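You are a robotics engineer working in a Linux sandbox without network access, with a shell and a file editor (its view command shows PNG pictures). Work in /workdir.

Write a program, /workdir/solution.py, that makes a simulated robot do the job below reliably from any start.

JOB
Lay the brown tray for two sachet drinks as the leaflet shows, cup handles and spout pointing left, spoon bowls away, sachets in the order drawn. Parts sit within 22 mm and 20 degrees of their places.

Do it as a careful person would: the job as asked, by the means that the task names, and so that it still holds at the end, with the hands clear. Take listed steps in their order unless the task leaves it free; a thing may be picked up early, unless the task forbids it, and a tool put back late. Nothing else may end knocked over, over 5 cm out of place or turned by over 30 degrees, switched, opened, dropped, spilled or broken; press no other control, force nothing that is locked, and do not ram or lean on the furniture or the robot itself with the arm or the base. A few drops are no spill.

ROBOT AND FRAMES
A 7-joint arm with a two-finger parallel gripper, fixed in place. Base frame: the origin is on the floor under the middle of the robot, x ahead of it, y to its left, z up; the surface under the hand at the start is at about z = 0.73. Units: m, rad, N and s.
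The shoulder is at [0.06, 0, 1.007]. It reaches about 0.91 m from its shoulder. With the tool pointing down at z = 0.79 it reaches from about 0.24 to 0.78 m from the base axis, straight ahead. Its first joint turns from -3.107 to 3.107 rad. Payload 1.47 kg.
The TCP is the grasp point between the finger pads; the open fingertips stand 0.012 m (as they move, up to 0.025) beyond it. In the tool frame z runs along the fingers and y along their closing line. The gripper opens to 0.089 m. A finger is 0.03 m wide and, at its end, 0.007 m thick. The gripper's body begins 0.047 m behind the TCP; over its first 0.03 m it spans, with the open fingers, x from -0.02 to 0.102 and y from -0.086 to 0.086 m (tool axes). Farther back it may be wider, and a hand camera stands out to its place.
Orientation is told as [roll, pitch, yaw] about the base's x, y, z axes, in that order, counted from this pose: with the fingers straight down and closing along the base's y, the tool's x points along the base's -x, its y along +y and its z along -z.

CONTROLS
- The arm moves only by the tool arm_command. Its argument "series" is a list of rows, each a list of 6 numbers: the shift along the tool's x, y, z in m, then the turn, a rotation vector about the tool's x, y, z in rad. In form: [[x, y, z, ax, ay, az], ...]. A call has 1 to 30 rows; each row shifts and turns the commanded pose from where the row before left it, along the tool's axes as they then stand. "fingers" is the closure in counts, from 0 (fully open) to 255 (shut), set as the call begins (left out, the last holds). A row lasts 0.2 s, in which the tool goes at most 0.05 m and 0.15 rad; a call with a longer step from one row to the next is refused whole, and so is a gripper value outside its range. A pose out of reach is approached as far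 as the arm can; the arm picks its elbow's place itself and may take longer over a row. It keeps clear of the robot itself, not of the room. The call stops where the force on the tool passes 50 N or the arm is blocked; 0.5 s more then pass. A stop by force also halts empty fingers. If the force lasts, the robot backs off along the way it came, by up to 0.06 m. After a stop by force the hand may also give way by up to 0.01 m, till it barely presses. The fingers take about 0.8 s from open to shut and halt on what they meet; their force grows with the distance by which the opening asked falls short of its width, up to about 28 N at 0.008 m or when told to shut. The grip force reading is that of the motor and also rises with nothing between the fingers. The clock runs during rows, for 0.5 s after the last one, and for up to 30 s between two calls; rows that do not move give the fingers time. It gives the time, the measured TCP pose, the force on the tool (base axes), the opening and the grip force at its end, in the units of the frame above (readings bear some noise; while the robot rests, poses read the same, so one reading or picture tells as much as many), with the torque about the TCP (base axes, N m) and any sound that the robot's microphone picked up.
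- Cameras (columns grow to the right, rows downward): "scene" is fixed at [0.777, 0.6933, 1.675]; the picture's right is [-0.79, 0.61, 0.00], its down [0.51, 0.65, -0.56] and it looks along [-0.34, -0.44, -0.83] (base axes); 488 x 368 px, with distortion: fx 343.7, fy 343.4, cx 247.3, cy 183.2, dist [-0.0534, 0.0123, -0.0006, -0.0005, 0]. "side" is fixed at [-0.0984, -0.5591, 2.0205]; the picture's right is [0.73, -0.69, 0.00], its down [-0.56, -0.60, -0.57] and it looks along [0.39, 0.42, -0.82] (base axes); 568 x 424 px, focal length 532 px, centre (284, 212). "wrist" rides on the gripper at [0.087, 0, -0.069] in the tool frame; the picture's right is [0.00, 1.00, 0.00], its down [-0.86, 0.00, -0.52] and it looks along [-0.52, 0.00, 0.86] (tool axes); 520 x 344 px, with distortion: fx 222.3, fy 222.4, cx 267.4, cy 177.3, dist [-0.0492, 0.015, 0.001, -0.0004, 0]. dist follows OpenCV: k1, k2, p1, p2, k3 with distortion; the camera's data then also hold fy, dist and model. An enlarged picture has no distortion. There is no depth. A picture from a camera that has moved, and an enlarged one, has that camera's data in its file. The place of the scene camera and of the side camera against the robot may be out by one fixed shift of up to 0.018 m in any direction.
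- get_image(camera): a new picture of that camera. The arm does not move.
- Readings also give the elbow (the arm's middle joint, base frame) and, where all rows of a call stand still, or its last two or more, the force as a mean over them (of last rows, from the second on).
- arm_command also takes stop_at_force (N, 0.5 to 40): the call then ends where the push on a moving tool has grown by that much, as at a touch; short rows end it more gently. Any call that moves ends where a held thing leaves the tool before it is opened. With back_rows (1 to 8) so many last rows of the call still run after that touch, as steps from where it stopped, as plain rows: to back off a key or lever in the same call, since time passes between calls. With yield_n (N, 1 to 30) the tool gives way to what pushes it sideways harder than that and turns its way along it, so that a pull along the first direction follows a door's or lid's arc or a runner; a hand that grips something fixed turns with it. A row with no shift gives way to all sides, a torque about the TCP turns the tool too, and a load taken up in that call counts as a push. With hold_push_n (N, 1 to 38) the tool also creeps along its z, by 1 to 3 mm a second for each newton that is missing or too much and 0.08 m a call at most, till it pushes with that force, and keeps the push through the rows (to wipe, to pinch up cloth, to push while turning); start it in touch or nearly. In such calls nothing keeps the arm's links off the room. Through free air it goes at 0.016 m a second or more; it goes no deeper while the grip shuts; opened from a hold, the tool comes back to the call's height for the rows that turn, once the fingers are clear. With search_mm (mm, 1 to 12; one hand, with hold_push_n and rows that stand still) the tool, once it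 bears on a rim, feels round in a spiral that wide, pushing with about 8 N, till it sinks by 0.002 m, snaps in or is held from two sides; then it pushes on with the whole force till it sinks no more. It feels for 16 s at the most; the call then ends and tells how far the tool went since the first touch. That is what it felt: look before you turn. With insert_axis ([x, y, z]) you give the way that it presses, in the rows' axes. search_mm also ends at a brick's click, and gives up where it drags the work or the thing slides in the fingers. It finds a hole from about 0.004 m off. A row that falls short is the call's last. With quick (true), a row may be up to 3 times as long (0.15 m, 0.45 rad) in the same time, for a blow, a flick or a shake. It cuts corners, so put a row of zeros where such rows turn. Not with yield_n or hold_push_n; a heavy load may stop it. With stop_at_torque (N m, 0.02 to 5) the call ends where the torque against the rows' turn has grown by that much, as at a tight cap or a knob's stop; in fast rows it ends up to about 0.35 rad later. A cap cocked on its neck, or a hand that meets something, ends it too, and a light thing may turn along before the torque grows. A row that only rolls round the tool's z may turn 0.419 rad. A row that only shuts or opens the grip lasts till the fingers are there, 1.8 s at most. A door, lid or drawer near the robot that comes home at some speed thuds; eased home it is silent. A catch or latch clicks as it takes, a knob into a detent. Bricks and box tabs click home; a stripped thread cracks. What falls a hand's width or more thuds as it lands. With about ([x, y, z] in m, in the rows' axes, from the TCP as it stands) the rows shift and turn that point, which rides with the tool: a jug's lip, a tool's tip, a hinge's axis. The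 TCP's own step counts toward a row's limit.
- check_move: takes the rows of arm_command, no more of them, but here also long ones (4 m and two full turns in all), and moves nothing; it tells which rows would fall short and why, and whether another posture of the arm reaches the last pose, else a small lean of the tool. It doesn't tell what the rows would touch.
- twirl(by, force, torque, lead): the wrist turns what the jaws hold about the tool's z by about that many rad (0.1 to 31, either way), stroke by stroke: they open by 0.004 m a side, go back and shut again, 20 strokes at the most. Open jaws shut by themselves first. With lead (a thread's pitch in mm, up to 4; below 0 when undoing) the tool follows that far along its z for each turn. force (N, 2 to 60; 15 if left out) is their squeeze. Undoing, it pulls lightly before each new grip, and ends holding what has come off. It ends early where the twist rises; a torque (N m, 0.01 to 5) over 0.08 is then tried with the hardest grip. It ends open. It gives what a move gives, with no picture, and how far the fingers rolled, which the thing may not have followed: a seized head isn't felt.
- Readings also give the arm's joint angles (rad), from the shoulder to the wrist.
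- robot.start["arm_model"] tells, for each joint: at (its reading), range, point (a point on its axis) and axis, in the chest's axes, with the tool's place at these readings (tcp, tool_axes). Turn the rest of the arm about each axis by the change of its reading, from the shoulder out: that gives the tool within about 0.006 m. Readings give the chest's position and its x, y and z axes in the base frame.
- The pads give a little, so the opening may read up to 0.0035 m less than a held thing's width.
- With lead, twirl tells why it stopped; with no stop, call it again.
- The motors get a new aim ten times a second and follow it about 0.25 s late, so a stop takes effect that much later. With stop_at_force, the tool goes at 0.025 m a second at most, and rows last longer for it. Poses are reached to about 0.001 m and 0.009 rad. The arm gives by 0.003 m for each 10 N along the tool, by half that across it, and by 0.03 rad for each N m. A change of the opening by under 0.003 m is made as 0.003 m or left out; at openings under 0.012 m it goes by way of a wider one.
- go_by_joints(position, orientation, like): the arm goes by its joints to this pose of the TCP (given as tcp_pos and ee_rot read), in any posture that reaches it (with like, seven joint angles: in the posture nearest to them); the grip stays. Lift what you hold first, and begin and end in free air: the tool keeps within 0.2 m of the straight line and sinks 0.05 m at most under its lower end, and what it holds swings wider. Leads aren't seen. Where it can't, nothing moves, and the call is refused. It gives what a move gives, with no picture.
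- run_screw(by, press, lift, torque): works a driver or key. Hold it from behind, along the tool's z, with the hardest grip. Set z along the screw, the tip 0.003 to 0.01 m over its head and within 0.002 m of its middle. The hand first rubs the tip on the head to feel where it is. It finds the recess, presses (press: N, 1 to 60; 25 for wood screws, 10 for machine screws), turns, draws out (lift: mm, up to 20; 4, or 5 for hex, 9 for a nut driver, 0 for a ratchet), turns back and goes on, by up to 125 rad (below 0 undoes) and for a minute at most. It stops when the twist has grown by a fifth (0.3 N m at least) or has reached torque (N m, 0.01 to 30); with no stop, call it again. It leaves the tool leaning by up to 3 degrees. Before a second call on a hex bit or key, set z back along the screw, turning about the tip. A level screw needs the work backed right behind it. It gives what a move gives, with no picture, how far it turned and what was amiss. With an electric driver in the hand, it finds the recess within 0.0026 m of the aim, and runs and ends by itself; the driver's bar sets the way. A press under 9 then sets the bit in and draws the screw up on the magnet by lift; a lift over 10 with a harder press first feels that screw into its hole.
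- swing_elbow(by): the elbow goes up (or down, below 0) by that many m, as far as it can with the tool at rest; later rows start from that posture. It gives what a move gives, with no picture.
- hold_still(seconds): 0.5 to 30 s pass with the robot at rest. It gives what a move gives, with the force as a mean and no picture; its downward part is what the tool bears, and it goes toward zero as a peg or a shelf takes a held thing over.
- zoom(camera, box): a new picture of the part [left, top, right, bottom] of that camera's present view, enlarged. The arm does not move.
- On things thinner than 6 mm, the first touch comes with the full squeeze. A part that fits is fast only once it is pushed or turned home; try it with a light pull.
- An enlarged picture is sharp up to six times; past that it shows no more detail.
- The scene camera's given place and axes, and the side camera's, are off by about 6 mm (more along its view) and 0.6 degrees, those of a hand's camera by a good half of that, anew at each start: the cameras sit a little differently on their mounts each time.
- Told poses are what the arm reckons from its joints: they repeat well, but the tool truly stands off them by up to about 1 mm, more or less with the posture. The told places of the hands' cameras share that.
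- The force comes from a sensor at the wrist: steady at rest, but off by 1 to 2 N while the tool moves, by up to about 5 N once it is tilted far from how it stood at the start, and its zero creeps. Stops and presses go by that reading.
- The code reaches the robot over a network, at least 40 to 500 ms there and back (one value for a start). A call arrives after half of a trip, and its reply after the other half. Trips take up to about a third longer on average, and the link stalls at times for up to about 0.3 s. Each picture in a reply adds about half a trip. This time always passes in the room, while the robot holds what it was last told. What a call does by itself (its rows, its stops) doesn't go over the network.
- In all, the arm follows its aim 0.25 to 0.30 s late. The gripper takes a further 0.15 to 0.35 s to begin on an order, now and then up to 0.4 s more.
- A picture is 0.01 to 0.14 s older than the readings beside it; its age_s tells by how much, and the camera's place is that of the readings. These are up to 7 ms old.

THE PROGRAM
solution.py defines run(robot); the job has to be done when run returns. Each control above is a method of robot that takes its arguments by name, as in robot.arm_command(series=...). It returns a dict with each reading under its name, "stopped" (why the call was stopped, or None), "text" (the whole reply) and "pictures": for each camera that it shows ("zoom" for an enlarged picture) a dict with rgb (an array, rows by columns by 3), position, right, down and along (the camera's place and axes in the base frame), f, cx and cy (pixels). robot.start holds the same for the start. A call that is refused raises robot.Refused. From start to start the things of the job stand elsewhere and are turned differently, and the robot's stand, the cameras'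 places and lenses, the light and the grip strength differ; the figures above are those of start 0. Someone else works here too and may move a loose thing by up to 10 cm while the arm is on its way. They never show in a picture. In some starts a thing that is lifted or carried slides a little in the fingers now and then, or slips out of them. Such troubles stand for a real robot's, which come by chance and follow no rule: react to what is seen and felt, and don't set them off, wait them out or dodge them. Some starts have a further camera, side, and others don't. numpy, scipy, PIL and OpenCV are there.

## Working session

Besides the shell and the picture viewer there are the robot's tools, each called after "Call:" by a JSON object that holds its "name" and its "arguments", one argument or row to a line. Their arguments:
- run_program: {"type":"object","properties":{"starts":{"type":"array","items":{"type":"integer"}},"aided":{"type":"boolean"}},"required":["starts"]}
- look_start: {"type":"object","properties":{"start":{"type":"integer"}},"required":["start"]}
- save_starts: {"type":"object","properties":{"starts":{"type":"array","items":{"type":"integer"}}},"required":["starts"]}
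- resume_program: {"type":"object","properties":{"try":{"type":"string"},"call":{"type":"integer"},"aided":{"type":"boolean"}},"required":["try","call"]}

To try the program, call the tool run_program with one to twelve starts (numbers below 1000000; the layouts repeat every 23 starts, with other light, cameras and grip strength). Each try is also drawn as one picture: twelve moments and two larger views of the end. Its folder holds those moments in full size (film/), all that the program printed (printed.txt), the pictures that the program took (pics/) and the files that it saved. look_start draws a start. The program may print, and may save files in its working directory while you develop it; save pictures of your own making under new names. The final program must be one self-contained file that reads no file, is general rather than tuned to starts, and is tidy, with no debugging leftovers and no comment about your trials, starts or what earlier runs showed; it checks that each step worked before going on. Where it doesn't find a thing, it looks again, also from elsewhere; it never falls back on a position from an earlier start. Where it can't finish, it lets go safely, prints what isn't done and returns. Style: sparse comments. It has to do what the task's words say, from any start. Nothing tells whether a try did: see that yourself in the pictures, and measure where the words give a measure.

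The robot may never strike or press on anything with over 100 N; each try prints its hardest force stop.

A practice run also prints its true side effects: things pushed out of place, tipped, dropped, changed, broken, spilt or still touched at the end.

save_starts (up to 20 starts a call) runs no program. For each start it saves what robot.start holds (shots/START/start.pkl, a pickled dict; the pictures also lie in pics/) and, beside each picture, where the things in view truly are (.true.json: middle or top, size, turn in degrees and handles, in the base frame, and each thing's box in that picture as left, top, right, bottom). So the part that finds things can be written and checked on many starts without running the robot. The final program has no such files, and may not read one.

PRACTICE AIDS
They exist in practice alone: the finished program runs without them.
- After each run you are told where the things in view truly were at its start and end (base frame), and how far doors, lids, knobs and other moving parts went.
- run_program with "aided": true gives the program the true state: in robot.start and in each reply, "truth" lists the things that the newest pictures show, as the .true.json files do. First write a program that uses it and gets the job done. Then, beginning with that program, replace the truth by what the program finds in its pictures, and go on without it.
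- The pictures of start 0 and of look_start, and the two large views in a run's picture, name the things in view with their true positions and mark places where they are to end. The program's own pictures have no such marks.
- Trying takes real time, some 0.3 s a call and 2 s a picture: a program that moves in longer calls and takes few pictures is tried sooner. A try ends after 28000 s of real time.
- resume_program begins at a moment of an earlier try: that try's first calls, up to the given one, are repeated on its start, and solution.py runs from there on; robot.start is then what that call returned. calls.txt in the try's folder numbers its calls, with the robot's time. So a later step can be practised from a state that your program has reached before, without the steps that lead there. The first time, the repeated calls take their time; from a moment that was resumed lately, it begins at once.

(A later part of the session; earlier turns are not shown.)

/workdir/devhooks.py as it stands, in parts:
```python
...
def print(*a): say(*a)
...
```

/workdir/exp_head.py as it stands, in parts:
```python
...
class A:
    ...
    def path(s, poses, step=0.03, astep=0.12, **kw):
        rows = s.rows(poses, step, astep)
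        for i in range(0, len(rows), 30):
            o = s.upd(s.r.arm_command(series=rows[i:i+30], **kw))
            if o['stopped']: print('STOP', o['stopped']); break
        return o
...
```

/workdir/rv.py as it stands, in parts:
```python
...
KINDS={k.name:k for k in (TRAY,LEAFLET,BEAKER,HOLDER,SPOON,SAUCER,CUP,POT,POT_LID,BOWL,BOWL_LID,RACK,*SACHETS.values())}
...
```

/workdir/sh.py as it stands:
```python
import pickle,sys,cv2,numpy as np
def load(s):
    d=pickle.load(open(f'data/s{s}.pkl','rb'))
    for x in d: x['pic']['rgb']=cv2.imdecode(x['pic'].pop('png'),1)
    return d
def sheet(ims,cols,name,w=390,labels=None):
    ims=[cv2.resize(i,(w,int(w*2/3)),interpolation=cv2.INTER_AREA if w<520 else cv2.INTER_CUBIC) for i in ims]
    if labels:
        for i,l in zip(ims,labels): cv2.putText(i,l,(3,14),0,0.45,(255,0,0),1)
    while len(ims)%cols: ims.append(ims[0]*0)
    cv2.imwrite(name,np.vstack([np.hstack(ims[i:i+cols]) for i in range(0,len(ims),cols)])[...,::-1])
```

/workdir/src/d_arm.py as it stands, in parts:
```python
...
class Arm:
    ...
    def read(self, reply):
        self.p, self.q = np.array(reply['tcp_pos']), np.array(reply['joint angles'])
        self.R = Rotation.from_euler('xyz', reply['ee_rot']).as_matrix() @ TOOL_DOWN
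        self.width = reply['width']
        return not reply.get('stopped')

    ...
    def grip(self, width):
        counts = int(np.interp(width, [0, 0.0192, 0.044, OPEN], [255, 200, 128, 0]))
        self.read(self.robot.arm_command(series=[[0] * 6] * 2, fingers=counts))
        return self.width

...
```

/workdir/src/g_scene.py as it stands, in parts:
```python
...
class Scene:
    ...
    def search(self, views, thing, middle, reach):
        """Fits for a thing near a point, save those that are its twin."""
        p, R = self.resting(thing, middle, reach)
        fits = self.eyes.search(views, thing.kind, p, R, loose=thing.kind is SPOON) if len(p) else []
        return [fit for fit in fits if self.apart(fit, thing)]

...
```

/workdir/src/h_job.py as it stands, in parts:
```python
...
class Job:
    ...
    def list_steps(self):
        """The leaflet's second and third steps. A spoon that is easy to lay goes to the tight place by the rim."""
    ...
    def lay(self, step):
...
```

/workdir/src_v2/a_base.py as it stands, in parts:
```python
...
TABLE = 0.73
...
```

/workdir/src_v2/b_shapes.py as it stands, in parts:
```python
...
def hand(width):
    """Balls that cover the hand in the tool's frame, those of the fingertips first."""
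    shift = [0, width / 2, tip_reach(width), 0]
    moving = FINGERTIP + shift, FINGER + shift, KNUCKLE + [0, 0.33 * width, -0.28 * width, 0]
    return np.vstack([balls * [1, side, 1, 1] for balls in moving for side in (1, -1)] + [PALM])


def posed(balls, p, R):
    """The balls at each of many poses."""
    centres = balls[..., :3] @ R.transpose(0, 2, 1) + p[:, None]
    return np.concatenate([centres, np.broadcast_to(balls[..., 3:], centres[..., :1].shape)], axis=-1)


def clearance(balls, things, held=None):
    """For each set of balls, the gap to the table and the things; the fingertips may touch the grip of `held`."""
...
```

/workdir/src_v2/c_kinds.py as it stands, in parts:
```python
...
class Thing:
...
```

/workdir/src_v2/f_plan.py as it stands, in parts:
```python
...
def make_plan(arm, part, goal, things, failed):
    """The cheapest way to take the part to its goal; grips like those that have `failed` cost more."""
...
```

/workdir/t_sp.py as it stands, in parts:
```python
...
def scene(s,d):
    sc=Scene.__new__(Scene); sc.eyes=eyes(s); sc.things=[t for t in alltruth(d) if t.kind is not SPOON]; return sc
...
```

```bash
cd /workdir && cat src/g_scene.py src/h_job.py
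```

```text
# Keeping track of the things

GLIMPSED, FOUND, SURE = 0.18, 0.28, 0.45
# The three sachets in the leaflet's picture of the finished tray, from the left, and the colours printed for the flavours
DRAWN_AT = np.array([[0, 144, 114.5], [0, 133.5, 111.5], [0, 123, 109]]) / 1000 @ turn(-LEAFLET_LEAN * Y)
PRINTED = {'orange': (-0.53, -0.13, 0.29), 'lemon': (-0.25, -0.4, 0.03), 'berry': (-0.84, 0.61, 0.21)}


class Scene:
    def __init__(self, robot, arm):
        self.robot, self.arm, self.eyes = robot, arm, Eyes()
        self.lens = View(robot.start['pictures']['wrist'])
        self.eye, self.eye_axes = (self.lens.p - arm.p) @ arm.R, arm.R.T @ self.lens.R
        self.things = []

    def all(self, kind):
        return sorted((t for t in self.things if t.kind is kind), key=lambda t: -t.p[1])

    def riders(self, base):
        return [t for t in self.things if base.kind in t.kind.seats and base.covers(t.p)]

    def snap(self, point, radius):
        """An enlarged picture around a point, from where the hand is."""
        v = ((point - self.arm.p) @ self.arm.R - self.eye) @ self.eye_axes
        scale, size = self.lens.f / max(v[2], 0.05), np.array(self.lens.colours.shape[1::-1])
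        half = np.clip(1.1 * radius * scale / size[1], 0.085, 0.3) * size
        middle = np.clip(scale * v[:2] + self.lens.centre, half, size - half)
        reply = self.robot.zoom(camera='wrist', box=np.r_[middle - half, middle + half].astype(int).tolist())
        return View(reply['pictures']['zoom'])

    def aim(self, point, distance=0.3, slant=0.0, towards=(0.0,), sides=around(12)):
        """Brings the camera over a point, looking down or with a slant to one of some headings, as near as it can."""
        ray = self.eye_axes @ unit(np.array([0, -0.35, 1]))
        leans = np.array([0, 0.15, 0.3, 0.45, 0.6, 0.75, -0.15, -0.3])
        wanted = np.array([tip(slant, way) @ tool(side, np.arccos(ray[2]), side) for way in towards for side in sides])
        R = (tip(leans, azimuth(point - self.arm.model.shoulder))[:, None] @ wanted).reshape(-1, 3, 3)
        for stretch in (1, 1.3, 0.8, 1.6):
            p = point - R @ (self.eye + stretch * distance * ray)
            cost, q = self.arm.rate(p[:, None], R, hand(self.arm.width) + [0, 0, 0, 0.02], self.things)
            cost += 6 * np.repeat(np.abs(leans), len(wanted)) + 0.2 * np.abs(q - self.arm.q).max(axis=1)
            if np.isfinite(cost.min()):
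                return self.arm.travel(q[cost.argmin()], self.things)
        raise Trouble('no place to look from')

    def look(self, point, radius, *aiming, **options):
        self.aim(point, *aiming, **options)
        return self.snap(point, radius)

    def sweep(self, shift=0.0):
        """Views of the whole table, each with the point in its middle."""
        points = [np.array([0.54 + shift / 3, y + shift, TABLE]) for y in (0.56, 0.28, 0, -0.28, -0.56)]
        return [(self.look(point, 0.3, 0.58, sides=(PI / 2, -PI / 2)), point) for point in points]

    def resting(self, thing, middle, reach):
        """The poses near a point in which a thing may rest: on the table, or on or in another thing."""
        kind, places = thing.kind, grid(np.r_[middle[:2], TABLE], reach, 1.15 * thing.kind.gaps[0])
        free = np.ones(len(places), bool)
        for other in sorted(self.things, key=lambda t: t.p[2]):
            if other.kind in kind.seats:
                places[other.covers(places), 2] = other.p[2] + kind.seats[other.kind]
            elif other is not thing and kind not in other.kind.seats:
                free &= ~other.covers(places)
        for tray in self.all(TRAY):
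            free &= np.abs(places[:, 1] - tray.p[1]) < 0.7
        if kind is not SPOON:
            return poses(places[free], rz(np.array(kind.yaws)))
        lying = poses(places[free] + 0.01 * UP, rz(kind.yaws) @ turn(-0.055 * Y))
        yaws = np.tile(around(90), 3)
        bowls = self.all(BEAKER)[0].p + np.repeat([0.047, 0.052, 0.057], 90)[:, None] * heading(yaws) + 0.125 * UP
        return np.vstack([lying[0], bowls]), np.vstack([lying[1], np.float32(rz(yaws) @ turn(-0.96 * Y))])

    def search(self, views, thing, middle, reach):
        """Fits for a thing near a point, save those that are its twin."""
        p, R = self.resting(thing, middle, reach)
        fits = self.eyes.search(views, thing.kind, p, R, loose=thing.kind is SPOON) if len(p) else []
        return [fit for fit in fits if self.apart(fit, thing)]

    def apart(self, fit, thing):
        return not any(twin.covers(fit.p) for twin in self.all(thing.kind) if twin is not thing)

    def candidates(self, sweep, thing):
        fits = [fit for view, point in sweep for fit in self.search([view], thing, point, (0.38, 0.2))]
        if thing.kind in (TRAY, LEAFLET):
            fits = [self.eyes.refine([view for view, _ in sweep], fit) for fit in fits]
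        fits.sort(key=lambda fit: -fit.score)
        return [fit for i, fit in enumerate(fits) if all(norm(fit.p - better.p) > 0.05 for better in fits[:i])]

    def fit(self, views, thing, guess):
        """The pose that the views bear out best. A thing is taken to have stayed, and to stand level, unless they object."""
        fits = [self.eyes.refine(views, guess, loose=thing.kind is SPOON)]
        fits[0].score *= self.apart(fits[0], thing)
        if thing.kind is not SPOON or fits[0].score < SURE:
            fits += self.search(views, thing, guess.p, 0.12)
        for fit in fits:
            fit.score += 0.05 * fit.near(guess, 0.012, 0.3)
        best = max(fits, key=lambda fit: fit.score)
        if thing.kind is SPOON:
            return self.face(views, best)
        if thing.kind.grips:
            tilted = self.eyes.refine(views, best, loose=True)
            tilted.score -= 0.05 if thing.kind in (POT_LID, BOWL_LID) else 0.15
            best = max(best, tilted, key=lambda fit: fit.score)
        return best

    def face(self, views, spoon):
        """Turns a spoon's fit over if need be: where it leans hollow side up, its tip is darker than its neck."""
        ends = spoon.world([[(x, y, 0) for y in (-0.003, 0, 0.003)] for x in (0.021, -0.021)])
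        at_tip, at_neck = self.eyes.sample(views[0], ends)[..., 0].mean(axis=1)
        if (spoon.R[2, 0] < 0.5 or at_tip < at_neck) == (spoon.R[2, 2] > 0):
            return spoon
        return self.eyes.refine(views, Thing(SPOON, spoon.p, spoon.R @ turn(PI * X)), loose=True)

    def settle(self, thing, fit):
        """Takes on a new pose; what stands on the thing or in it goes along."""
        change = rz(thing.offset(fit)[1])
        for rider in self.riders(thing):
            rider.p, rider.R = fit.p + change @ (rider.p - thing.p), change @ rider.R
        thing.p, thing.R = fit.p, fit.R

    def examine(self, thing, guess):
        """Looks from two sides at where a thing may be; tells whether it is there."""
        kind = thing.kind
        radius, distance = (0.26, 0.55) if kind is TRAY else (0.11, 0.3)
        slants = (0.35, 0.7) if kind in SACHETS.values() else (0, 0.3 if kind is TRAY else 0.55)
        for _ in range(3):
            point = guess.world(kind.middle)
            facing = azimuth(point) if len(kind.yaws) == 1 else guess.yaw + PI / 2 * (kind in (RACK, HOLDER))
            views = [self.look(point, radius, distance, slant, facing + np.array([PI, -PI]) / 2) for slant in slants]
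            fit = self.fit(views, thing, guess)
            if fit.score < GLIMPSED or fit.near(guess, 0.05, 0.6):
                break
            guess = fit
        found = fit.score > (GLIMPSED if self.riders(thing) and fit.near(thing, 0.012, 0.3) else FOUND)
        if found and not (kind is TRAY and fit.near(thing, 0.005, 0.02)):
            self.settle(thing, fit)
        return found

    def inspect(self, thing):
        """Brings a thing's pose up to date; where it is gone, the whole table is searched for it."""
        if any(self.examine(thing, thing) for _ in range(2)):
            return
        for shift in (0.1, -0.1):
            if any(self.examine(thing, guess) for guess in self.candidates(self.sweep(shift), thing)[:3]):
                return
        raise Trouble(f'the {thing.kind.name} is nowhere to be seen')

    def still_there(self, part):
        """A last look with the fingers round the part. Spoons and sachets show too little from there."""
        if part.kind is SPOON or part.kind in SACHETS.values():
            return True
        view = self.snap(part.world(part.kind.middle), 0.08)
        best = self.eyes.search([view], part.kind, *poses(grid(part.p, 0.036, 0.003), [part.R]))[0]
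        return best.score > 0.2 and norm(best.p - part.p) < 0.005

    def survey(self, shift):
        """Finds every thing from afar, sets the camera's place right, then looks at each thing from near by."""
        sweep = self.sweep(shift)
        self.things, self.eyes = [], Eyes()
        bare = np.vstack([grid([0.55, y, TABLE], (0.25, 0.12), 0.01) for y in (-0.38, 0.38)])
        self.eyes.table = np.nanmedian(np.hstack([self.eyes.sample(view, bare[None]) for view, _ in sweep])[0], axis=0)
        for kind in (TRAY, LEAFLET, CUP, CUP, SAUCER, SAUCER, POT_LID, BOWL_LID, POT, RACK, BEAKER, BOWL, HOLDER):
            fits = self.candidates(sweep, Thing(kind, np.zeros(3), np.eye(3)))
            if not fits or kind in (TRAY, LEAFLET) and fits[0].score < GLIMPSED:
                raise Trouble(f'the {kind.name} is nowhere to be seen')
            self.things.append(fits[0])
        (lid,), (beaker,), (holder,) = map(self.all, (BOWL_LID, BEAKER, HOLDER))
        self.calibrate(lid)
        for thing in self.things[:2]:
            self.settle(thing, self.eyes.refine([view for view, _ in sweep], thing))
        for thing in self.things[2:]:
            self.inspect(thing)
        for kind, base in [(SPOON, beaker), (SPOON, beaker), *((kind, holder) for kind in SACHETS.values())]:
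            self.things.append(Thing(kind, base.p + (0.1 if kind is SPOON else 0.004) * UP, base.R))
            self.inspect(self.things[-1])

    def calibrate(self, lid):
        for _ in range(3):
            self.inspect(lid)
            point, views = lid.world(lid.kind.middle), []
            outward = azimuth(point)
            for side, aside, distance, slant in ((0, 0, 0.45, 0), (0, 0, 0.28, 0.6), (0, 0, 0.28, -0.6), (0, 0.09, 0.25, 0),
                                                 (0, -0.09, 0.25, 0), (2.1, 0.09, 0.25, 0), (2.1, -0.09, 0.25, 0),
                                                 (-2.1, 0.09, 0.25, 0), (-2.1, -0.09, 0.25, 0)):
                with suppress(Trouble):
                    self.aim(point + aside * heading(outward + side + PI / 2), distance, slant, [outward + PI / 2], [outward + side])
                    views.append(self.snap(point, 0.05))
            if self.eyes.calibrate(views, lid):
                return
        raise Trouble('the camera could not be calibrated')

    def read_leaflet(self):
        """The flavours in the order drawn, from the left."""
        leaflet = self.all(LEAFLET)[0]
        shifts = grid(np.zeros(3), 0.012, 0.001)[:, ::-1] @ turn(-LEAFLET_LEAN * Y)
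        spots, orders = leaflet.world(DRAWN_AT + shifts[:, None]), list(itertools.permutations(PRINTED))
        for slant, aside in ((0.5, 0), (0.7, 0.4), (0.7, -0.4), (0.3, 0)):
            view = self.look(leaflet.world(DRAWN_AT[1]), 0.05, slant=slant, towards=[leaflet.yaw + aside])
            colours = self.eyes.sample(view, spots)
            misfits = [np.nanmin(norm((colours - [PRINTED[f] for f in order]) * [0.2, 1, 2]).sum(axis=1)) for order in orders]
            best, second = np.argsort(misfits)[:2]
            if misfits[best] < 0.75 * misfits[second]:
                return orders[best]
        raise Trouble('the leaflet could not be read')


# The job

@dataclass(eq=False)
class Step:
    """A part belongs at `spot` (mm ahead, to the left and up) from its base, turned by `yaw` against the tray."""
    name: str
    part: Thing
    base: Thing
    spot: tuple
    yaw: float = 0.0
    failures: list = field(default_factory=list)


class Job:
    def __init__(self, robot):
        self.robot, self.arm = robot, Arm(robot)
        self.scene = Scene(robot, self.arm)
        self.stages = []

    def list_steps(self):
        """The leaflet's second and third steps. A spoon that is easy to lay goes to the tight place by the rim."""
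        scene = self.scene
        (tray,), (rack,), (pot,), (bowl,) = map(scene.all, (TRAY, RACK, POT, BOWL))
        saucers, cups = scene.all(SAUCER), scene.all(CUP)
        spoons = sorted(scene.all(SPOON), key=lambda spoon: -spoon.R[2, 2])
        sachets = [scene.all(SACHETS[flavour])[0] for flavour in scene.read_leaflet()]
        return [
            [Step('left saucer', saucers[0], tray, (-58, 137, 5)), Step('right saucer', saucers[1], tray, (-58, -73, 5)),
             Step('right spoon', spoons[0], tray, (14, -176, 15)), Step('left spoon', spoons[1], tray, (14, 34, 15)),
             Step('rack', rack, tray, (86, 143, 5)), Step('pot', pot, tray, (88, -45, 5), PI / 2),
             Step('sugar bowl', bowl, tray, (95, -172, 5))],
            [Step('left cup', cups[0], saucers[0], (0, 0, 5), PI / 2), Step('right cup', cups[1], saucers[1], (0, 0, 5), PI / 2),
             Step('sugar lid', scene.all(BOWL_LID)[0], bowl, (0, 0, 49)), Step('pot lid', scene.all(POT_LID)[0], pot, (0, 0, 86)),
             *(Step(sachet.kind.name, sachet, rack, (0, 32 - 32 * i, 4)) for i, sachet in enumerate(sachets))]]

    def goal(self, step):
        facing = self.scene.all(TRAY)[0].yaw
        if step.base.kind is RACK:
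            facing += wrap(step.base.yaw - facing, PI)
        return Thing(step.part.kind, step.base.p + rz(facing) @ step.spot / 1000, rz(facing + step.yaw))

    def sits(self, step):
        part, goal = step.part, self.goal(step)
        slack, rise, tilt = (0.005, 0.003, 0.07) if part.kind in (POT_LID, BOWL_LID) else (0.014, 0.008, 0.25)
        return part.near(goal, slack, 0.24) and part.p[2] - goal.p[2] < rise and part.R[2, 2] > np.cos(tilt)

    def take(self, part, plan, check):
        arm, grip = self.arm, plan.grip
        arm.grip(grip.opening)
        arm.travel(plan.posture, self.scene.things)
        if not arm.feel(plan.approach[2:], [plan.R] * 3, step=0.004):
            trouble = 'the fingers met something'
        elif check and not self.scene.still_there(part):
            trouble = 'it has been moved'
        elif arm.grip(0) < EMPTY or abs(arm.width - grip.width) > 0.006:
            trouble = 'the grip missed'
            arm.grip(grip.opening)
        else:
            return
        arm.back_up(step=0.01)
        raise Trouble(trouble)

    def bring(self, part, plan, goal):
        """Carries the held part over and sets it down by touch; where its way is barred, it is put back."""
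        arm, taken = self.arm, len(self.arm.trail)
        (points, axes), (lower, lower_axes) = plan.carry, plan.lower
        if (arm.move([plan.pull, points[0]], [plan.R, axes[0]], step=0.015) and arm.move(points[1:], axes[1:])
                and arm.feel([lower[0] + (0.012 + part.kind.sag) * UP], lower_axes[:1])):
            arm.feel(lower, lower_axes, force=18 if part.kind in (SAUCER, CUP) else 7, step=0.003)
        if arm.width < max(EMPTY, plan.grip.width - 0.008):
            part.p = np.r_[(arm.p - arm.R @ plan.grip.R.T @ plan.grip.p)[:2], part.p[2]]
            arm.grip(plan.grip.opening)
            arm.rise()
            raise Trouble('it slipped out of the fingers')
        if norm(arm.p - lower[-1]) > 0.015:
            arm.back_up(min(taken + 2, len(arm.trail)), step=0.02)
            arm.back_up(taken, step=0.004, stop_at_force=7)
            arm.grip(plan.grip.opening)
            arm.back_up(step=0.01)
            raise Trouble('its way was barred')
        arm.grip(plan.grip.release)
        arm.move([plan.leave + arm.p - lower[-1]], step=0.008)
        arm.rise()
        part.p, part.R = goal.p, goal.R

    def lay(self, step):
        scene, part = self.scene, step.part
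        scene.inspect(step.base)
        if part.kind is SPOON:
            for neighbour in scene.all(BEAKER) + scene.all(SPOON):
                if neighbour is not part and norm((neighbour.p - part.p)[:2]) < 0.07:
                    scene.inspect(neighbour)
        scene.inspect(part)
        if self.sits(step):
            return
        goal, failed = self.goal(step), [grip for p, grip in step.failures if norm(p - part.p) < 0.004]
        plan = make_plan(self.arm, part, goal, scene.things, failed)
        step.failures.append((part.p, plan.grip))
        self.take(part, plan, check=not failed)
        self.bring(part, plan, goal)
        scene.inspect(part)

    def undone(self):
        return [step for stage in self.stages for step in stage if not self.sits(step)]

    def work(self, stage):
        """Lays the parts of a stage; one that will not go now gets further turns after the others."""
        for _ in range(3):
            for step in stage:
                for _ in range(3):
                    if self.sits(step) or any(other.part is step.base for other in self.undone()):
                        break
                    try:
                        self.lay(step)
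                    except Trouble as trouble:
                        print(f'{step.name}: {trouble}')

    def prepare(self):
        for shift in (0, 0.1, -0.1):
            try:
                self.scene.survey(shift)
                self.stages = self.list_steps()
                return
            except Trouble as trouble:
                print(f'Survey: {trouble}')
        raise Trouble('nothing is laid')

    def finish(self):
        """Works through the stages, then looks at everything once more and mends what is amiss."""
        for _ in range(3):
            for stage in self.stages:
                self.work(stage)
            if self.undone():
                break
            for thing in self.scene.all(TRAY) + [step.part for stage in self.stages for step in stage]:
                self.scene.inspect(thing)
            if not self.undone():
                return
        raise Trouble('not laid: ' + ', '.join(step.name for step in self.undone()))


def run(robot):
    job = Job(robot)
    try:
        job.prepare()
        job.finish()
        print('The tray is laid.')
    except Trouble as trouble:
        print(f'Not finished: {trouble}')
```

```bash
cd /workdir && ls runs | tail -30 && cat rv.py devhooks.py drops.py lg.sh st.py && ls pics | head -80
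```

```text
021_start302
021_start303
021_start304
021_start305
021_start306
021_start307
021_start308
021_start309
021_start310
021_start311
022_start400
022_start401
022_start402
022_start403
022_start404
022_start405
022_start406
022_start407
022_start408
022_start409
022_start410
022_start411
023_start412
023_start413
023_start414
023_start415
023_start416
023_start417
024_start413
025_start417
exec(open('vt.py').read())
import warnings; warnings.simplefilter('ignore')
KINDS={k.name:k for k in (TRAY,LEAFLET,BEAKER,HOLDER,SPOON,SAUCER,CUP,POT,POT_LID,BOWL,BOWL_LID,RACK,*SACHETS.values())}
def run_(name):
    f=sorted(glob.glob(f'runs/{name}/shots.pkl'))[-1]; D=pickle.load(open(f,'rb'))
    return D
def pic(x):
    p=dict(x['pic']); p['rgb']=cv2.imdecode(p.pop('jpg'),1)[...,::-1].copy(); return p
def state(D,i):
    f=D['shots'][i]['fit']; sc=Scene.__new__(Scene); sc.eyes=Eyes(); sc.eyes.mount,sc.eyes.table=f['mount'],f['table']
    sc.things=[Thing(KINDS[n],p,R) for n,p,R in f['things']]; th=sc.things[f['me']]
    vs=[View(pic(x)) for x in D['shots'][i-1:i+1]]
    tr=[t for x in D['shots'][i-1:i+1] for t in truths(x) if t.kind is th.kind]; tr=min(tr,key=lambda t:norm(t.p-f['fit'][0])) if tr else None
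    return sc,vs,th,Thing(th.kind,*f['guess']),Thing(th.kind,*f['fit']),tr
def draw(D,i,th=None,both=True):
    sc,vs,_,g,f,tr=state(D,i); out=[]; th=th or f
    for x,v in zip(D['shots'][i-1:i+1],vs):
        im=pic(x)['rgb']; im=np.uint8(255*(im/max(1,np.percentile(im,99.5))).clip(0,1)**0.8)
        for u in sc.eyes.project(v,th.world(th.kind.edges[:,:3])):
            if np.abs(u).max()<2000: cv2.circle(im,(int(round(u[0])),int(round(u[1]))),1,(0,255,0),-1)
        out.append(im)
    return out
def show(items,cols=2,w=520,name='pics/m1.png'):
    ims=[]
    for n,i in items: ims+=draw(run_(n),i)
    sheet(ims,cols,name,w)
def fits(D,kind): return [i for i,x in enumerate(D['shots']) if 'fit' in x and kind in x['fit']['kind']]


import pickle, time
np.set_printoptions(precision=1, suppress=True, linewidth=170)
LOG, SHOTS, DEV = [], [], dict(t=0, truth=[], tag='', calls=0)
def log(*a): LOG.append('%4.0f #%d ' % (DEV['t'], DEV['calls']) + ' '.join(map(str, a)))
def say(*a): log(*a); _print(*a)
_print = print
def print(*a): say(*a)
class Spy:
    def __init__(s, r): s.r = r; s.start = r.start; s.Refused = r.Refused
    def __getattr__(s, name):
        def call(**k):
            o = getattr(s.r, name)(**k); DEV['t'] = o.get('t', DEV['t']); DEV['calls'] += 1
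            if name == 'zoom':
                pic = dict(o['pictures']['zoom']); pic['jpg'] = cv2.imencode('.jpg', pic.pop('rgb')[..., ::-1], [1, 97, cv2.IMWRITE_JPEG_SAMPLING_FACTOR, cv2.IMWRITE_JPEG_SAMPLING_FACTOR_444])[1]
                DEV['truth'] = [x for x in (from_truth(t) for t in o.get('truth', []) if 'centre' in t) if x]
                a = DEV['job'].arm
                SHOTS.append(dict(tag=DEV['tag'], pic=pic, truth=o.get('truth', []), p=a.p, R=a.R, call=DEV['calls']))
            if o.get('sound'): say('   sound', DEV['tag'], o['sound'])
            if o.get('stopped'): log('      stopped', o['stopped'][:90], 'w %.1f' % (o['width'] * 1e3))
            return o
        return call
def err(f):
    ts = [t for t in DEV['truth'] if t.kind is f.kind]
    if not ts: return 0, ''
    t = min(ts, key=lambda t: norm(t.p - f.p)); a = 0 if f.kind.turns == ROUND else np.degrees(wrap(f.yaw - t.yaw, 2 * PI / f.kind.turns))
    return max(norm(f.p - t.p) * 1e3 / (2 if f.kind is SPOON else 1), abs(a) / 2), 'err %s yaw %.0f truetilt %s' % ((f.p - t.p) * 1e3, a, t.tilt)
_fit = Scene.fit
def fit(self, views, thing, guess):
    t0 = time.process_time(); f = _fit(self, views, thing, guess); e, txt = err(f)
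    SHOTS[-1]['fit'] = dict(kind=thing.kind.name, guess=(guess.p, guess.R), fit=(f.p, f.R, f.score), things=[(t.kind.name, t.p, t.R) for t in self.things], me=self.things.index(thing), mount=self.eyes.mount.copy(), table=self.eyes.table)
    (say if f.score < 0.2 or (e > 6 and len(SHOTS) > 8) else log)('  fit[%d]' % (len(SHOTS) - 1), thing.kind.name, '%.2f' % f.score, 'at', f.p * 1e3, 'moved', (f.p - guess.p) * 1e3, 'yaw %.0f tilt %.0f' % (np.degrees(f.yaw), np.degrees(np.arccos(min(1, f.R[2, 2])))), txt, 'cpu %.1f' % (time.process_time() - t0))
    return f
Scene.fit = fit
_cal = Eyes.calibrate
def cal(self, views, lid):
    ok = _cal(self, views, lid); log('calib', ok, len(views), self.mount * 1e3, err(lid)[1]); return ok
Eyes.calibrate = cal
_sweep = Scene.sweep
def sweep(self, shift=0.0):
    (say if shift else log)('SWEEP', shift, DEV['tag']); return _sweep(self, shift)
Scene.sweep = sweep
_lay = Job.lay
def lay(self, step):
    DEV['tag'] = step.name; log('LAY', step.name); _lay(self, step); g = self.goal(step)
    (log if self.sits(step) else say)('   end', step.name, (step.part.p - g.p) * 1e3, 'yaw %.0f tilt %.0f' % (np.degrees(wrap(step.part.yaw - g.yaw)), np.degrees(np.arccos(min(1, step.part.R[2, 2])))), self.sits(step))
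Job.lay = lay
_plan = make_plan
def make_plan(arm, part, goal, things, failed):
    DEV.setdefault('plans', []).append(dict(q=arm.q, things=[(t.kind.name, t.p, t.R) for t in things], me=things.index(part), goal=(goal.p, goal.R), call=DEV['calls']))
    t0 = time.process_time(); p = _plan(arm, part, goal, things, failed)
    log('   plan[%d] tilt %.0f open %.0f cost %.1f skew %s h %.2f cpu %.1f' % (len(DEV['plans']) - 1, np.degrees(np.arccos(min(1, -p.R[2, 2]))), p.grip.opening * 1e3, p.grip.cost, p.grip.skew, p.carry[0][0, 2], time.process_time() - t0)); DEV['plan'] = p
    return p
_grip = Arm.grip
def grip(self, width):
    before = self.width; w = _grip(self, width)
    if width == 0: log('   shut %.1f' % (w * 1e3))
    elif 'plan' in DEV and norm(self.p - DEV['plan'].lower[0][-1]) < 0.04: log('   set', (self.p - DEV['plan'].lower[0][-1]) * 1e3, 'w %.1f' % (before * 1e3))
    return w
Arm.grip = grip
_init = Job.__init__
def init(self, robot): _init(self, robot); DEV['job'] = self
Job.__init__ = init
_run = run
def run(robot):
    t0 = time.time()
    try: _run(Spy(robot))
    finally:
        say('t %.0f calls %d pics %d cpu %.0f real %.0f' % (DEV['t'], DEV['calls'], len(SHOTS), time.process_time(), time.time() - t0))
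        open('log.txt', 'w').write('\n'.join(LOG) + '\n'); st = {k: v for k, v in robot.start.items() if k != 'pictures'}
        pickle.dump(dict(shots=SHOTS, plans=DEV.get('plans'), start=st), open('shots.pkl', 'wb'))


# dev only: lets chosen parts go on their way, so that the recovery can be practised
NAMES = {'pot': 'hot water pot', 'rack': 'sachet rack'}
ALLN = ['left saucer', 'right saucer', 'right spoon', 'left spoon', 'rack', 'pot', 'sugar bowl', 'left cup', 'right cup', 'sugar lid', 'pot lid', 'orange sachet', 'lemon sachet', 'berry sachet']
DROP = dict(todo=None, gaveup=set(), count={})
_bring = Job.bring
def bring(self, part, plan, goal):
    if DROP['todo'] is None:
        DROP['rng'] = rng = np.random.default_rng(int(np.asarray(self.robot.start['pictures']['wrist']['rgb'], dtype=np.int64).sum()))
        pool = POOL or ALLN; DROP['todo'] = set(rng.choice(pool, min(len(pool), NDROP), replace=False))
    name, rng, arm = DEV['tag'], DROP['rng'], self.arm
    if name not in DROP['todo']: return _bring(self, part, plan, goal)
    DROP['todo'].remove(name)
    points, axes = plan.carry; n = 1 if rng.random() < PTOP else int(rng.integers(2, len(points) - 1))
    arm.move([plan.pull, points[0]], [plan.R, axes[0]], step=0.015)
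    if n > 1: arm.move(points[1:n], axes[1:n])
    arm.move(points[n - 1:n + 2], axes[n - 1:n + 2], fingers=int(np.interp(min(OPEN, plan.grip.width + 0.02), [0, 0.0192, 0.044, OPEN], [255, 200, 128, 0])))
    arm.grip(plan.grip.opening); guess = np.r_[(arm.p - arm.R @ plan.grip.R.T @ plan.grip.p)[:2], TABLE]
    try: self.lost(part, plan)
    except AttributeError:
        part.p = np.r_[guess[:2], part.p[2]]; arm.rise()
    except Trouble: pass
    self.scene.look(guess, 0.25, 0.4)
    ts = [t for t in SHOTS[-1]['truth'] if t['name'] == NAMES.get(part.kind.name, part.kind.name) and 'centre' in t]
    t = min(ts, key=lambda t: norm(np.array(t['centre']) - guess)) if ts else {}
    say('DROP[%d]' % (len(SHOTS) - 1), name, n, 'at', np.array(t.get('centre', [0, 0, 0])) * 1e3, 'off %.0f' % (norm((np.array(t.get('centre', guess)) - guess)[:2]) * 1e3), 'tilt', t.get('tilt'))
    raise Trouble('dropped')
Job.bring = bring
_lay2 = Job.lay
def lay2(self, step):
    if DROP['count'].get(step.name, 0) >= 2: return
    try: _lay2(self, step)
    except Trouble as e:
        if 'nowhere' in str(e): DROP['count'][step.name] = 2
        if 'no way' in str(e): DROP['count'][step.name] = DROP['count'].get(step.name, 0) + 0.7
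        if str(e) != 'dropped': raise
Job.lay = lay2
_say = say
def say(*a): (log if str(a[0]).startswith(('  fit', 'SWEEP')) else _say)(*a)
_bring3 = Job.bring
def bring3(self, part, plan, goal):
    try: _bring3(self, part, plan, goal)
    except Trouble as e:
        if str(e) == 'dropped' and ONLYLOOK:
            g = np.r_[part.p[:2], TABLE]
            t = [t for t in SHOTS[-1]['truth'] if t['name'] == NAMES.get(part.kind.name, part.kind.name) and 'centre' in t]
            if t: g = np.array(min(t, key=lambda t: norm(np.array(t['centre']) - g))['centre'])
            for slant in (0, 0.55): self.scene.look(g, 0.11, 0.3, slant, azimuth(g) + np.array([PI, -PI]) / 2)
            SHOTS[-1]['drop'] = dict(kind=part.kind.name, things=[(t.kind.name, t.p, t.R) for t in self.scene.things], me=self.scene.things.index(part), mount=self.scene.eyes.mount.copy(), table=self.scene.eyes.table, at=g)
            DROP['count'][DEV['tag']] = 2
        raise
Job.bring = bring3
# usage: lg.sh run pattern
grep -h -E "$2" runs/$1/log.txt | sed -e 's/  */ /g' -e 's/\[ /[/g' | cut -c1-${3:-170}
import glob,re,collections,sys
import numpy as np
D=collections.defaultdict(list)
for f in sorted(glob.glob(f'runs/{sys.argv[1]}*/log.txt')):
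    cur=''
    for l in open(f):
        m=re.search(r'LAY (.*)',l)
        if m: cur=m[1].replace('left ','').replace('right ','') if 'sachet' not in m[1] else 'sachet'
        m=re.search(r' set \[(.*?)\] w ([\d.]+)',l)
        if m: D[cur].append(float(m[1].split()[2]))
for k in D: print(k,np.round(sorted(D[k])[::-1][:8],1),'med',np.median(D[k]))
a.png
g15.png
g19.png
geo.png
m1.png
m_scene.png
m_side.png
side.png
t.png
t2.png
var.png
```

```bash
cd /workdir && cat truthlib.py; ls -t runs | head -3; ls runs/$(ls -t runs | head -1) runs/$(ls -t runs | head -1)/pics
```

```text
def from_truth(t):
    x=_ft(t)
    if x: x.tilt=t.get('tilt')
    return x
def _ft(t):
    n=t['name']; c=np.array(t['centre'],float); yaw=np.radians(t.get('yaw',0)); 
    if 'foot_top_z' not in t: return None
    foot=np.r_[c[:2],t['foot_top_z'][0]]
    if n=='spoon':
        e=np.radians(t['tilt']); 
        if t['tilt']<15: e=0.03
        d=heading(yaw); sg=1 if t['tilt']<90 else -1; el=e if sg>0 else PI-e
        ax=d*np.cos(el)+UP*np.sin(el); nn=sg*(-d*np.sin(el)+UP*np.cos(el))
        return Thing(SPOON,c+0.057*ax+0.002*nn,np.column_stack([ax,np.cross(nn,ax),nn]))
    if n=='serving tray': return Thing(TRAY,foot,rz(yaw+PI/2))
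    if n=='leaflet': return Thing(LEAFLET,foot-0.0965*heading(yaw+PI/2),rz(yaw+PI/2))
    if n=='cup': return Thing(CUP,foot-0.0135*heading(yaw),rz(yaw))
    if n=='hot water pot': return Thing(POT,foot-0.0043*heading(yaw),rz(yaw+PI))
    if n.endswith(' sachet') and n.split()[0] in SACHETS:
        s=Thing(SACHETS[n.split()[0]],foot,rz(yaw)); s.flavour=n.split()[0]; return s
    k={'saucer':SAUCER,'sachet rack':RACK,'pot lid':POT_LID,'sugar lid':BOWL_LID,'sugar bowl':BOWL,'spoon pot':BEAKER}.get(n)
    return Thing(k,foot,rz(yaw)) if k else None
025_start417
024_start413
023_start413
runs/025_start417:
calls.txt
film
film.png
leaf.png
pics
printed.txt
solution.py

runs/025_start417/pics:
000_scene.json
000_scene.png
000_side.json
000_side.png
000_wrist.json
000_wrist.png
002_zoom.json
002_zoom.png
004_zoom.json
004_zoom.png
007_zoom.json
007_zoom.png
009_zoom.json
009_zoom.png
012_zoom.json
012_zoom.png
015_zoom.json
015_zoom.png
017_zoom.json
017_zoom.png
020_zoom.json
020_zoom.png
022_zoom.json
022_zoom.png
```

View /workdir/runs/025_start417/leaf.png

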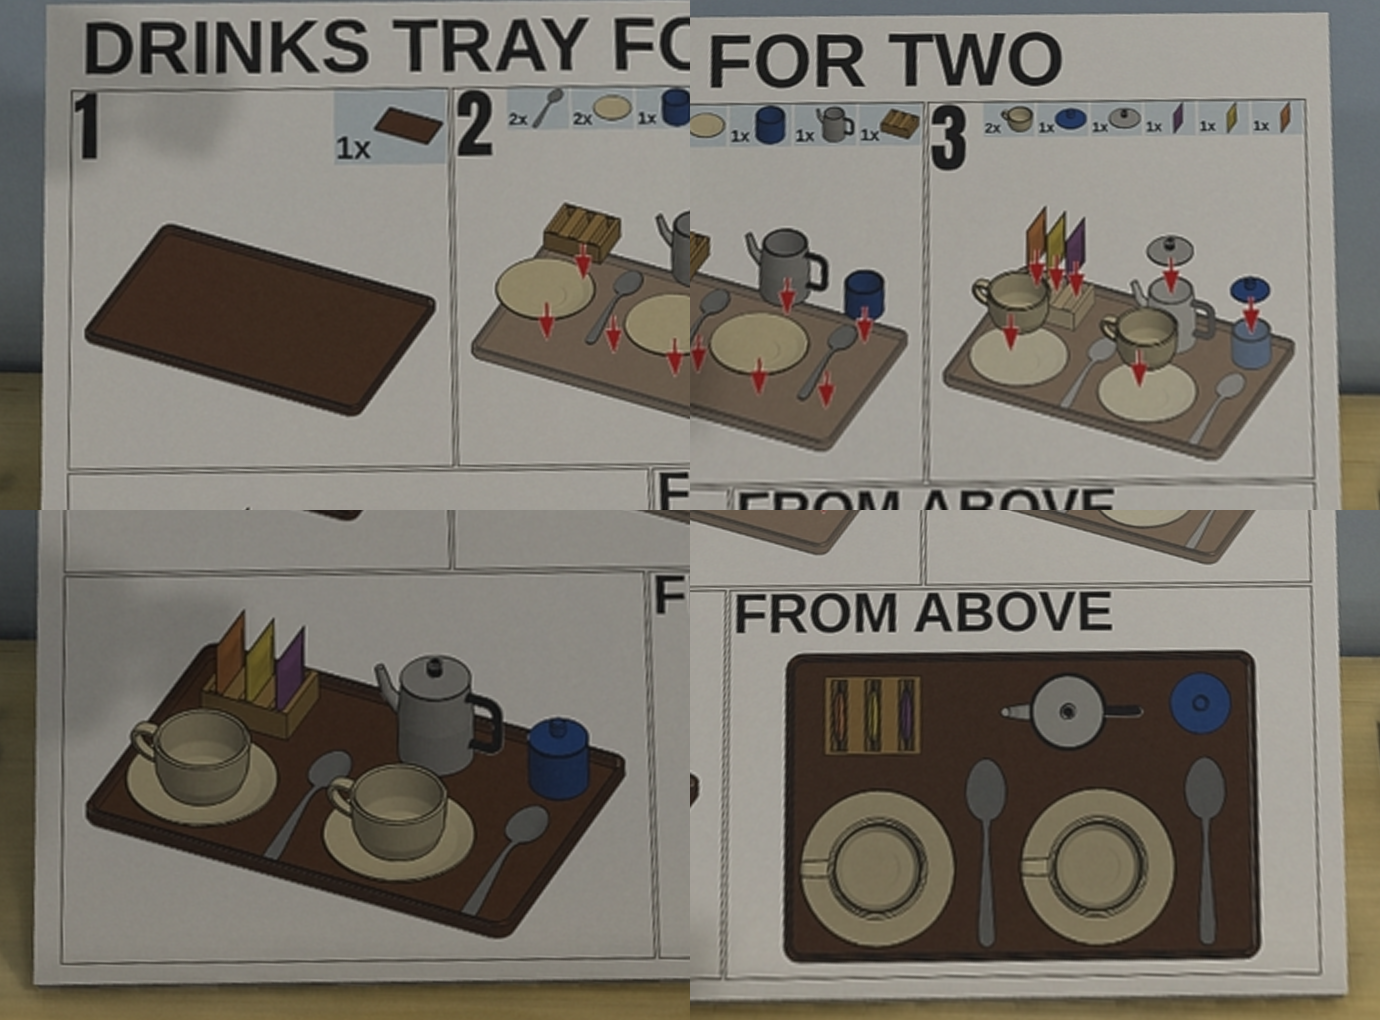

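```bash
cd /workdir && cat vt.py offplan.py | head -90
```

```text
import sys,os,time,glob
from sh import *
for f in ('a_base','b_shapes','c_looks','c_kinds','d_arm','e_eyes','f_plan','g_scene'): exec(open(f'src/{f}.py').read())
exec(open('truthlib.py').read())
np.set_printoptions(precision=2,suppress=True,linewidth=190)
ALL=[100,101,103,104,106,108,109,110,113]
def truths(x): return [t for t in (from_truth(t) for t in x['truth'] if 'centre' in t) if t and abs(t.p[1])<0.75]
def tablecol(e,d):
    g=np.array([[x,y,TABLE] for x in np.arange(0.3,0.8,0.01) for y in np.arange(-0.5,0.5,0.01) if abs(y)>0.25])
    e.table=np.zeros(3,np.float32)
    e.table=np.nanmedian(np.vstack([e.sample(View(x['pic']),g[None])[0] for x in d[:5]]),axis=0)
CAL=pickle.load(open('data/cal.pkl','rb'))
def eyes(s):
    e=Eyes(); e.mount,e.table=CAL[s]; return e
def ontray(t,ts):
    tr=[x for x in ts if x.kind is TRAY]
    return bool(tr) and (np.abs(tr[0].local(t.p))[:2]<[0.145,0.225]).all()
def rect(e,x,P):
    v=View(x['pic']); p,R=e.camera(v); q=(P-p)@R; uv=(q[...,:2]/q[...,2:]*v.f+v.centre).astype(np.float32)
    return cv2.remap(x['pic']['rgb'],uv,None,cv2.INTER_CUBIC)
def loadg(s):
    d=pickle.load(open(f'data/g{s}.pkl','rb')); return d['shots']
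def spins(n,span=2*PI): return turn(np.outer(np.arange(n)*span/n,UP))
def alltruth(d):
    out=[]
    for x in d[:14]:
        for t in truths(x):
            if not any(t.kind is u.kind and norm(t.p-u.p)<0.01 for u in out): out.append(t)
    m=np.mean([t.p for t in out if 'sachet' in t.kind.name],0); out.append(Thing(HOLDER,np.r_[m[:2],TABLE],rz(PI/2)))
    return out
import sys,pickle,json,glob,time
for f in ('a_base','b_shapes','c_kinds','d_arm','f_plan'): exec(open(f'src/{f}.py').read())
exec(open('truthlib.py').read())
np.set_printoptions(precision=2,suppress=True,linewidth=170)
def layout(s):
    seen={}
    for f in glob.glob(f'shots/{s}/pics/*.true.json'):
        for t in json.load(open(f))['things']:
            if 'centre' in t: seen[(t['name'],tuple(t['centre']))]=t
    for f in glob.glob('data/g*.pkl'):
        if int(f[6:-4])%23==s:
            for t in pickle.load(open(f,'rb'))['things']:
                if t['name'] in ('leaflet','spoon pot'): seen[(t['name'],tuple(t['centre']))]=t
    th=[x for x in map(from_truth,seen.values()) if x and abs(x.p[1])<0.72]
    of=lambda k:[t for t in th if t.kind is k]
    tray=of(TRAY)[0]
    if not of(LEAFLET): th.append(Thing(LEAFLET,tray.world([0.19,0,0]),rz(0.0)))
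    if not of(BEAKER): sp=[t for t in of(SPOON) if t.R[2,2]>0][0]; th.append(Thing(BEAKER,np.r_[(sp.p-0.057*sp.R[:,0]-0.017*heading(sp.yaw))[:2],TABLE],np.eye(3)))
    m=np.mean([t.p for t in of(SACHET)],0); th.append(Thing(HOLDER,np.r_[m[:2],TABLE],rz(PI/2)))
    return th
class Fake:
    def __init__(s,st): s.start=st
def diag(arm,part,goal,things):
    orig=Arm.rate
    def rate(self,paths,R,balls,things,held=None):
        c,q=orig(self,paths,R,balls,things,held)
        q2,ok=self.model.inverse(paths[:,-1],R); q1,ok1=self.model.inverse(paths[:,0],R)
        gaps={t.kind.name+str(i):np.min([self.room(q2,balls,[t],held)]+[clearance(posed(balls,paths[:,k],R),[t],held) for k in range(paths.shape[1])],0) for i,t in enumerate(things)}
        print('  rate n',len(c),'reach',ok.sum(),(ok&ok1).sum(),'finite',np.isfinite(c).sum())
        floor=np.min([clearance(posed(balls,paths[:,k],R),[],held) for k in range(paths.shape[1])],0)
        worst=np.min(list(gaps.values()),0); idx=[i for i in np.argsort(-worst) if ok[i]][:4]
        for i in idx: print('     ',i,'z',R[i][:,2],'q',q2[i],ok1[i],'floor %.0f'%(floor[i]*1e3),{k:round(v[i]*1e3) for k,v in gaps.items() if v[i]<min(0.005,floor[i]-1e-6)})
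        return c,q
    Arm.rate=rate
    try: make_plan(arm,part,goal,things)
    except Trouble as e: print(e)
    Arm.rate=orig
import os
if __name__=='__main__':
  for s in map(int,sys.argv[1:]):
    th=layout(s); arm=Arm(Fake(pickle.load(open(f'shots/{s}/start.pkl','rb')))); of=lambda k:sorted([t for t in th if t.kind is k],key=lambda t:-t.p[1])
    tray=of(TRAY)[0]; G=lambda k,u,v,z,yaw=0:Thing(k,tray.world([v/1e3,-u/1e3,z/1e3]),tray.R@rz(yaw))
    sp=sorted(of(SPOON),key=lambda t:-t.R[2,2]); sa=sorted(of(SACHET),key=lambda t:['orange','lemon','berry'].index(t.flavour))
    steps=[(of(SAUCER),-137,-58,5),(of(SAUCER)[1:],73,-58,5),(sp[0],176,14,15),(sp[1],-34,14,15),(of(RACK),-143,86,5),(of(POT),45,88,5,PI/2),(of(BOWL),172,95,5),(of(CUP),-137,-58,10,PI/2),(of(CUP)[1:],73,-58,10,PI/2),(of(BOWL_LID),172,95,54),(of(POT_LID),45,88,91)]+[(x,u,86,9) for x,u in zip(sa,(-175,-143,-111))]
    out=[]; t0=time.time()
    for part,*g in steps:
        if isinstance(part,list):
            if not part: continue
            part=part[0]
        goal=G(part.kind,*g)
        try:
            p=make_plan(arm,part,goal,th); arm.q=p.posture
            gap=clearance(posed(hand(p.grip.opening),p.approach,np.array([p.R]*5)),th,part).min()
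            gap2=clearance(posed(hand(p.grip.release),*p.lower),[t for t in th if t is not part]).min()
            out.append(f"{part.kind.name[:2]}:t{np.degrees(np.arccos(min(1,-p.R[2,2]))):.0f},g{gap*1e3:.0f}/{gap2*1e3:.0f},k{p.grip.skew},h{p.carry[0][0,2]*100:.0f}")
        except Trouble as e:
            out.append(f'**{part.kind.name} FAIL**')
            if os.environ.get('D'): print(part.kind.name); diag(arm,part,goal,th)
        part.p,part.R=goal.p,goal.R
    print(s,'%.0fs'%(time.time()-t0),' '.join(out[2:5]+[o for o in out if '**' in o]))
```

```bash
cd /workdir && cp -r src src_v3 && cat > dry.py <<'E'
exec(open('rv.py').read()); exec(open('src/h_job.py').read())
import re
class Fake:
    def __init__(s,st): s.start=st
def lay_states():
    out={}
    for d in sorted(glob.glob('runs/01[89]*')+glob.glob('runs/02[123]*')):
        s=int(re.search(r'start(\d+)',d)[1])
        if s%23 in out or not os.path.exists(d+'/shots.pkl'): continue
        D=pickle.load(open(d+'/shots.pkl','rb'))
        if D['plans']: out[s%23]=(s,D['start'],D['plans'][0])
    return out
if not os.path.exists('data/lay.pkl'): pickle.dump(lay_states(),open('data/lay.pkl','wb'))
LAY=pickle.load(open('data/lay.pkl','rb'))
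def job_of(k):
    s,st,pl=LAY[k]; job=Job.__new__(Job); job.arm=Arm(Fake(st)); sc=job.scene=Scene.__new__(Scene); sc.arm=job.arm
    sc.things=[Thing(KINDS[n],p.copy(),R.copy(),1.0) for n,p,R in pl['things']]; sc.read_leaflet=lambda:('orange','lemon','berry')
    job.stages=job.list_steps(); return job
if __name__=='__main__':
  for k in (map(int,sys.argv[1:]) if sys.argv[1:] else sorted(LAY)):
    job=job_of(k); out=[]; t0=time.time()
    for step in job.stages[0]+(job.stages[1] if os.environ.get('ALL') else []):
        goal=job.goal(step); part=step.part
        try:
            p=make_plan(job.arm,part,goal,job.scene.things,[]); job.arm.q=p.posture
            gap2=clearance(posed(hand(p.grip.release),*p.lower),[t for t in job.scene.things if t is not part]).min()
            out.append(f"{step.name[:1]}{part.kind.name[:3]}:c{p.grip.cost:.1f},g{gap2*1e3:.0f},h{(p.carry[0][0,2]-TABLE)*100:.0f}")
        except Trouble as e: out.append(f'**{step.name}**')
        part.p,part.R=goal.p,goal.R
    print(k,'%.0fs'%(time.time()-t0),' '.join(out),flush=True)
E
export OMP_NUM_THREADS=1; python3 dry.py > o1.txt; cat o1.txt
```

```text
0 3s lsau:c0.0,g14,h11 rsau:c0.0,g14,h11 rspo:c0.0,g6,h26 lspo:c0.0,g14,h27 rrac:c0.0,g4,h12 ppot:c0.2,g40,h13 ssug:c0.2,g14,h12
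1 16s lsau:c0.0,g14,h13 rsau:c0.0,g14,h11 rspo:c0.3,g6,h26 lspo:c0.3,g14,h25 rrac:c0.0,g4,h12 ppot:c0.2,g40,h13 ssug:c0.2,g14,h14
2 4s lsau:c0.0,g14,h13 rsau:c0.0,g14,h11 rspo:c0.3,g6,h26 lspo:c0.5,g14,h28 rrac:c0.0,g4,h12 ppot:c0.2,g40,h13 ssug:c0.0,g15,h14
3 4s lsau:c0.0,g14,h11 rsau:c0.0,g14,h11 rspo:c0.0,g6,h26 lspo:c1.0,g14,h26 rrac:c0.6,g5,h15 ppot:c0.4,g40,h15 ssug:c0.0,g15,h12
4 3s lsau:c0.0,g14,h19 rsau:c0.0,g14,h15 rspo:c0.0,g6,h26 lspo:c0.0,g14,h25 rrac:c0.2,g5,h12 ppot:c0.0,g40,h15 ssug:c0.4,g14,h14
5 5s lsau:c0.0,g14,h15 rsau:c0.0,g14,h11 rspo:c0.3,g6,h26 lspo:c0.0,g14,h25 rrac:c0.0,g4,h12 ppot:c0.0,g40,h15 ssug:c0.6,g18,h12
6 4s lsau:c0.0,g14,h11 rsau:c0.0,g14,h11 rspo:c0.0,g6,h26 lspo:c1.0,g14,h27 rrac:c0.0,g4,h12 ppot:c0.4,g40,h15 ssug:c0.0,g15,h14
7 3s lsau:c0.0,g14,h11 rsau:c0.0,g14,h11 rspo:c0.0,g6,h26 lspo:c0.0,g14,h25 rrac:c0.0,g4,h12 ppot:c0.0,g40,h15 ssug:c0.0,g15,h14
8 3s lsau:c0.0,g14,h11 rsau:c0.0,g14,h11 rspo:c0.0,g6,h26 lspo:c0.0,g14,h25 rrac:c0.0,g4,h12 ppot:c0.4,g40,h13 ssug:c0.6,g18,h12
9 4s lsau:c0.0,g14,h11 rsau:c0.0,g14,h11 rspo:c0.0,g6,h26 lspo:c0.5,g14,h26 rrac:c0.0,g4,h12 ppot:c0.0,g40,h15 ssug:c0.0,g15,h14
10 4s lsau:c0.0,g14,h11 rsau:c0.0,g14,h11 rspo:c0.0,g8,h26 lspo:c0.0,g14,h27 rrac:c0.0,g4,h12 ppot:c0.0,g40,h15 ssug:c0.2,g14,h14
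11 4s lsau:c0.0,g14,h15 rsau:c0.0,g14,h15 rspo:c0.0,g6,h26 lspo:c0.8,g14,h26 rrac:c0.0,g4,h12 ppot:c0.2,g40,h17 ssug:c0.4,g14,h14
12 4s lsau:c0.0,g14,h15 rsau:c0.0,g14,h11 rspo:c0.0,g6,h26 lspo:c0.0,g14,h27 rrac:c0.0,g4,h8 ppot:c0.4,g40,h17 ssug:c0.2,g14,h12
13 4s lsau:c0.0,g14,h11 rsau:c0.0,g14,h11 rspo:c0.0,g6,h26 lspo:c4.0,g14,h27 rrac:c0.0,g4,h12 ppot:c0.2,g40,h13 ssug:c0.2,g14,h14
14 4s lsau:c0.0,g14,h11 rsau:c0.0,g14,h11 rspo:c0.0,g8,h26 lspo:c0.5,g12,h26 rrac:c3.1,g34,h16 ppot:c0.2,g40,h15 ssug:c0.2,g14,h12
15 3s lsau:c0.0,g14,h11 rsau:c0.0,g14,h15 rspo:c0.0,g6,h26 lspo:c0.0,g14,h25 rrac:c3.2,g36,h16 ppot:c0.2,g40,h15 ssug:c0.0,g15,h12
16 4s lsau:c0.0,g14,h13 rsau:c0.0,g14,h11 rspo:c0.0,g6,h26 lspo:c0.5,g14,h26 rrac:c0.0,g4,h12 ppot:c0.2,g40,h13 ssug:c0.4,g14,h14
17 4s lsau:c0.0,g14,h11 rsau:c0.0,g14,h11 rspo:c0.3,g6,h27 lspo:c0.0,g14,h25 rrac:c0.0,g4,h12 ppot:c0.4,g40,h13 ssug:c0.2,g18,h14
18 3s lsau:c0.0,g14,h11 rsau:c0.0,g14,h11 rspo:c0.3,g6,h26 lspo:c3.0,g15,h27 rrac:c0.0,g4,h12 ppot:c0.6,g40,h18 ssug:c0.0,g15,h12
19 3s lsau:c0.0,g14,h23 rsau:c0.0,g14,h11 rspo:c0.0,g6,h26 lspo:c0.0,g14,h25 rrac:c0.2,g5,h12 ppot:c0.0,g40,h13 ssug:c1.0,g21,h15
20 4s lsau:c0.0,g14,h11 rsau:c0.0,g14,h15 rspo:c0.3,g6,h26 lspo:c1.0,g14,h27 rrac:c0.0,g4,h12 ppot:c0.2,g40,h13 ssug:c0.2,g14,h12
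21 5s lsau:c0.0,g14,h11 rsau:c0.0,g14,h15 rspo:c0.3,g6,h26 lspo:c0.0,g14,h25 rrac:c0.2,g5,h12 ppot:c0.4,g40,h15 ssug:c0.0,g15,h12
22 3s lsau:c0.0,g14,h13 rsau:c0.0,g14,h11 rspo:c0.0,g6,h26 lspo:c0.0,g14,h27 rrac:c0.0,g4,h12 ppot:c0.0,g40,h13 ssug:c0.0,g15,h14
```

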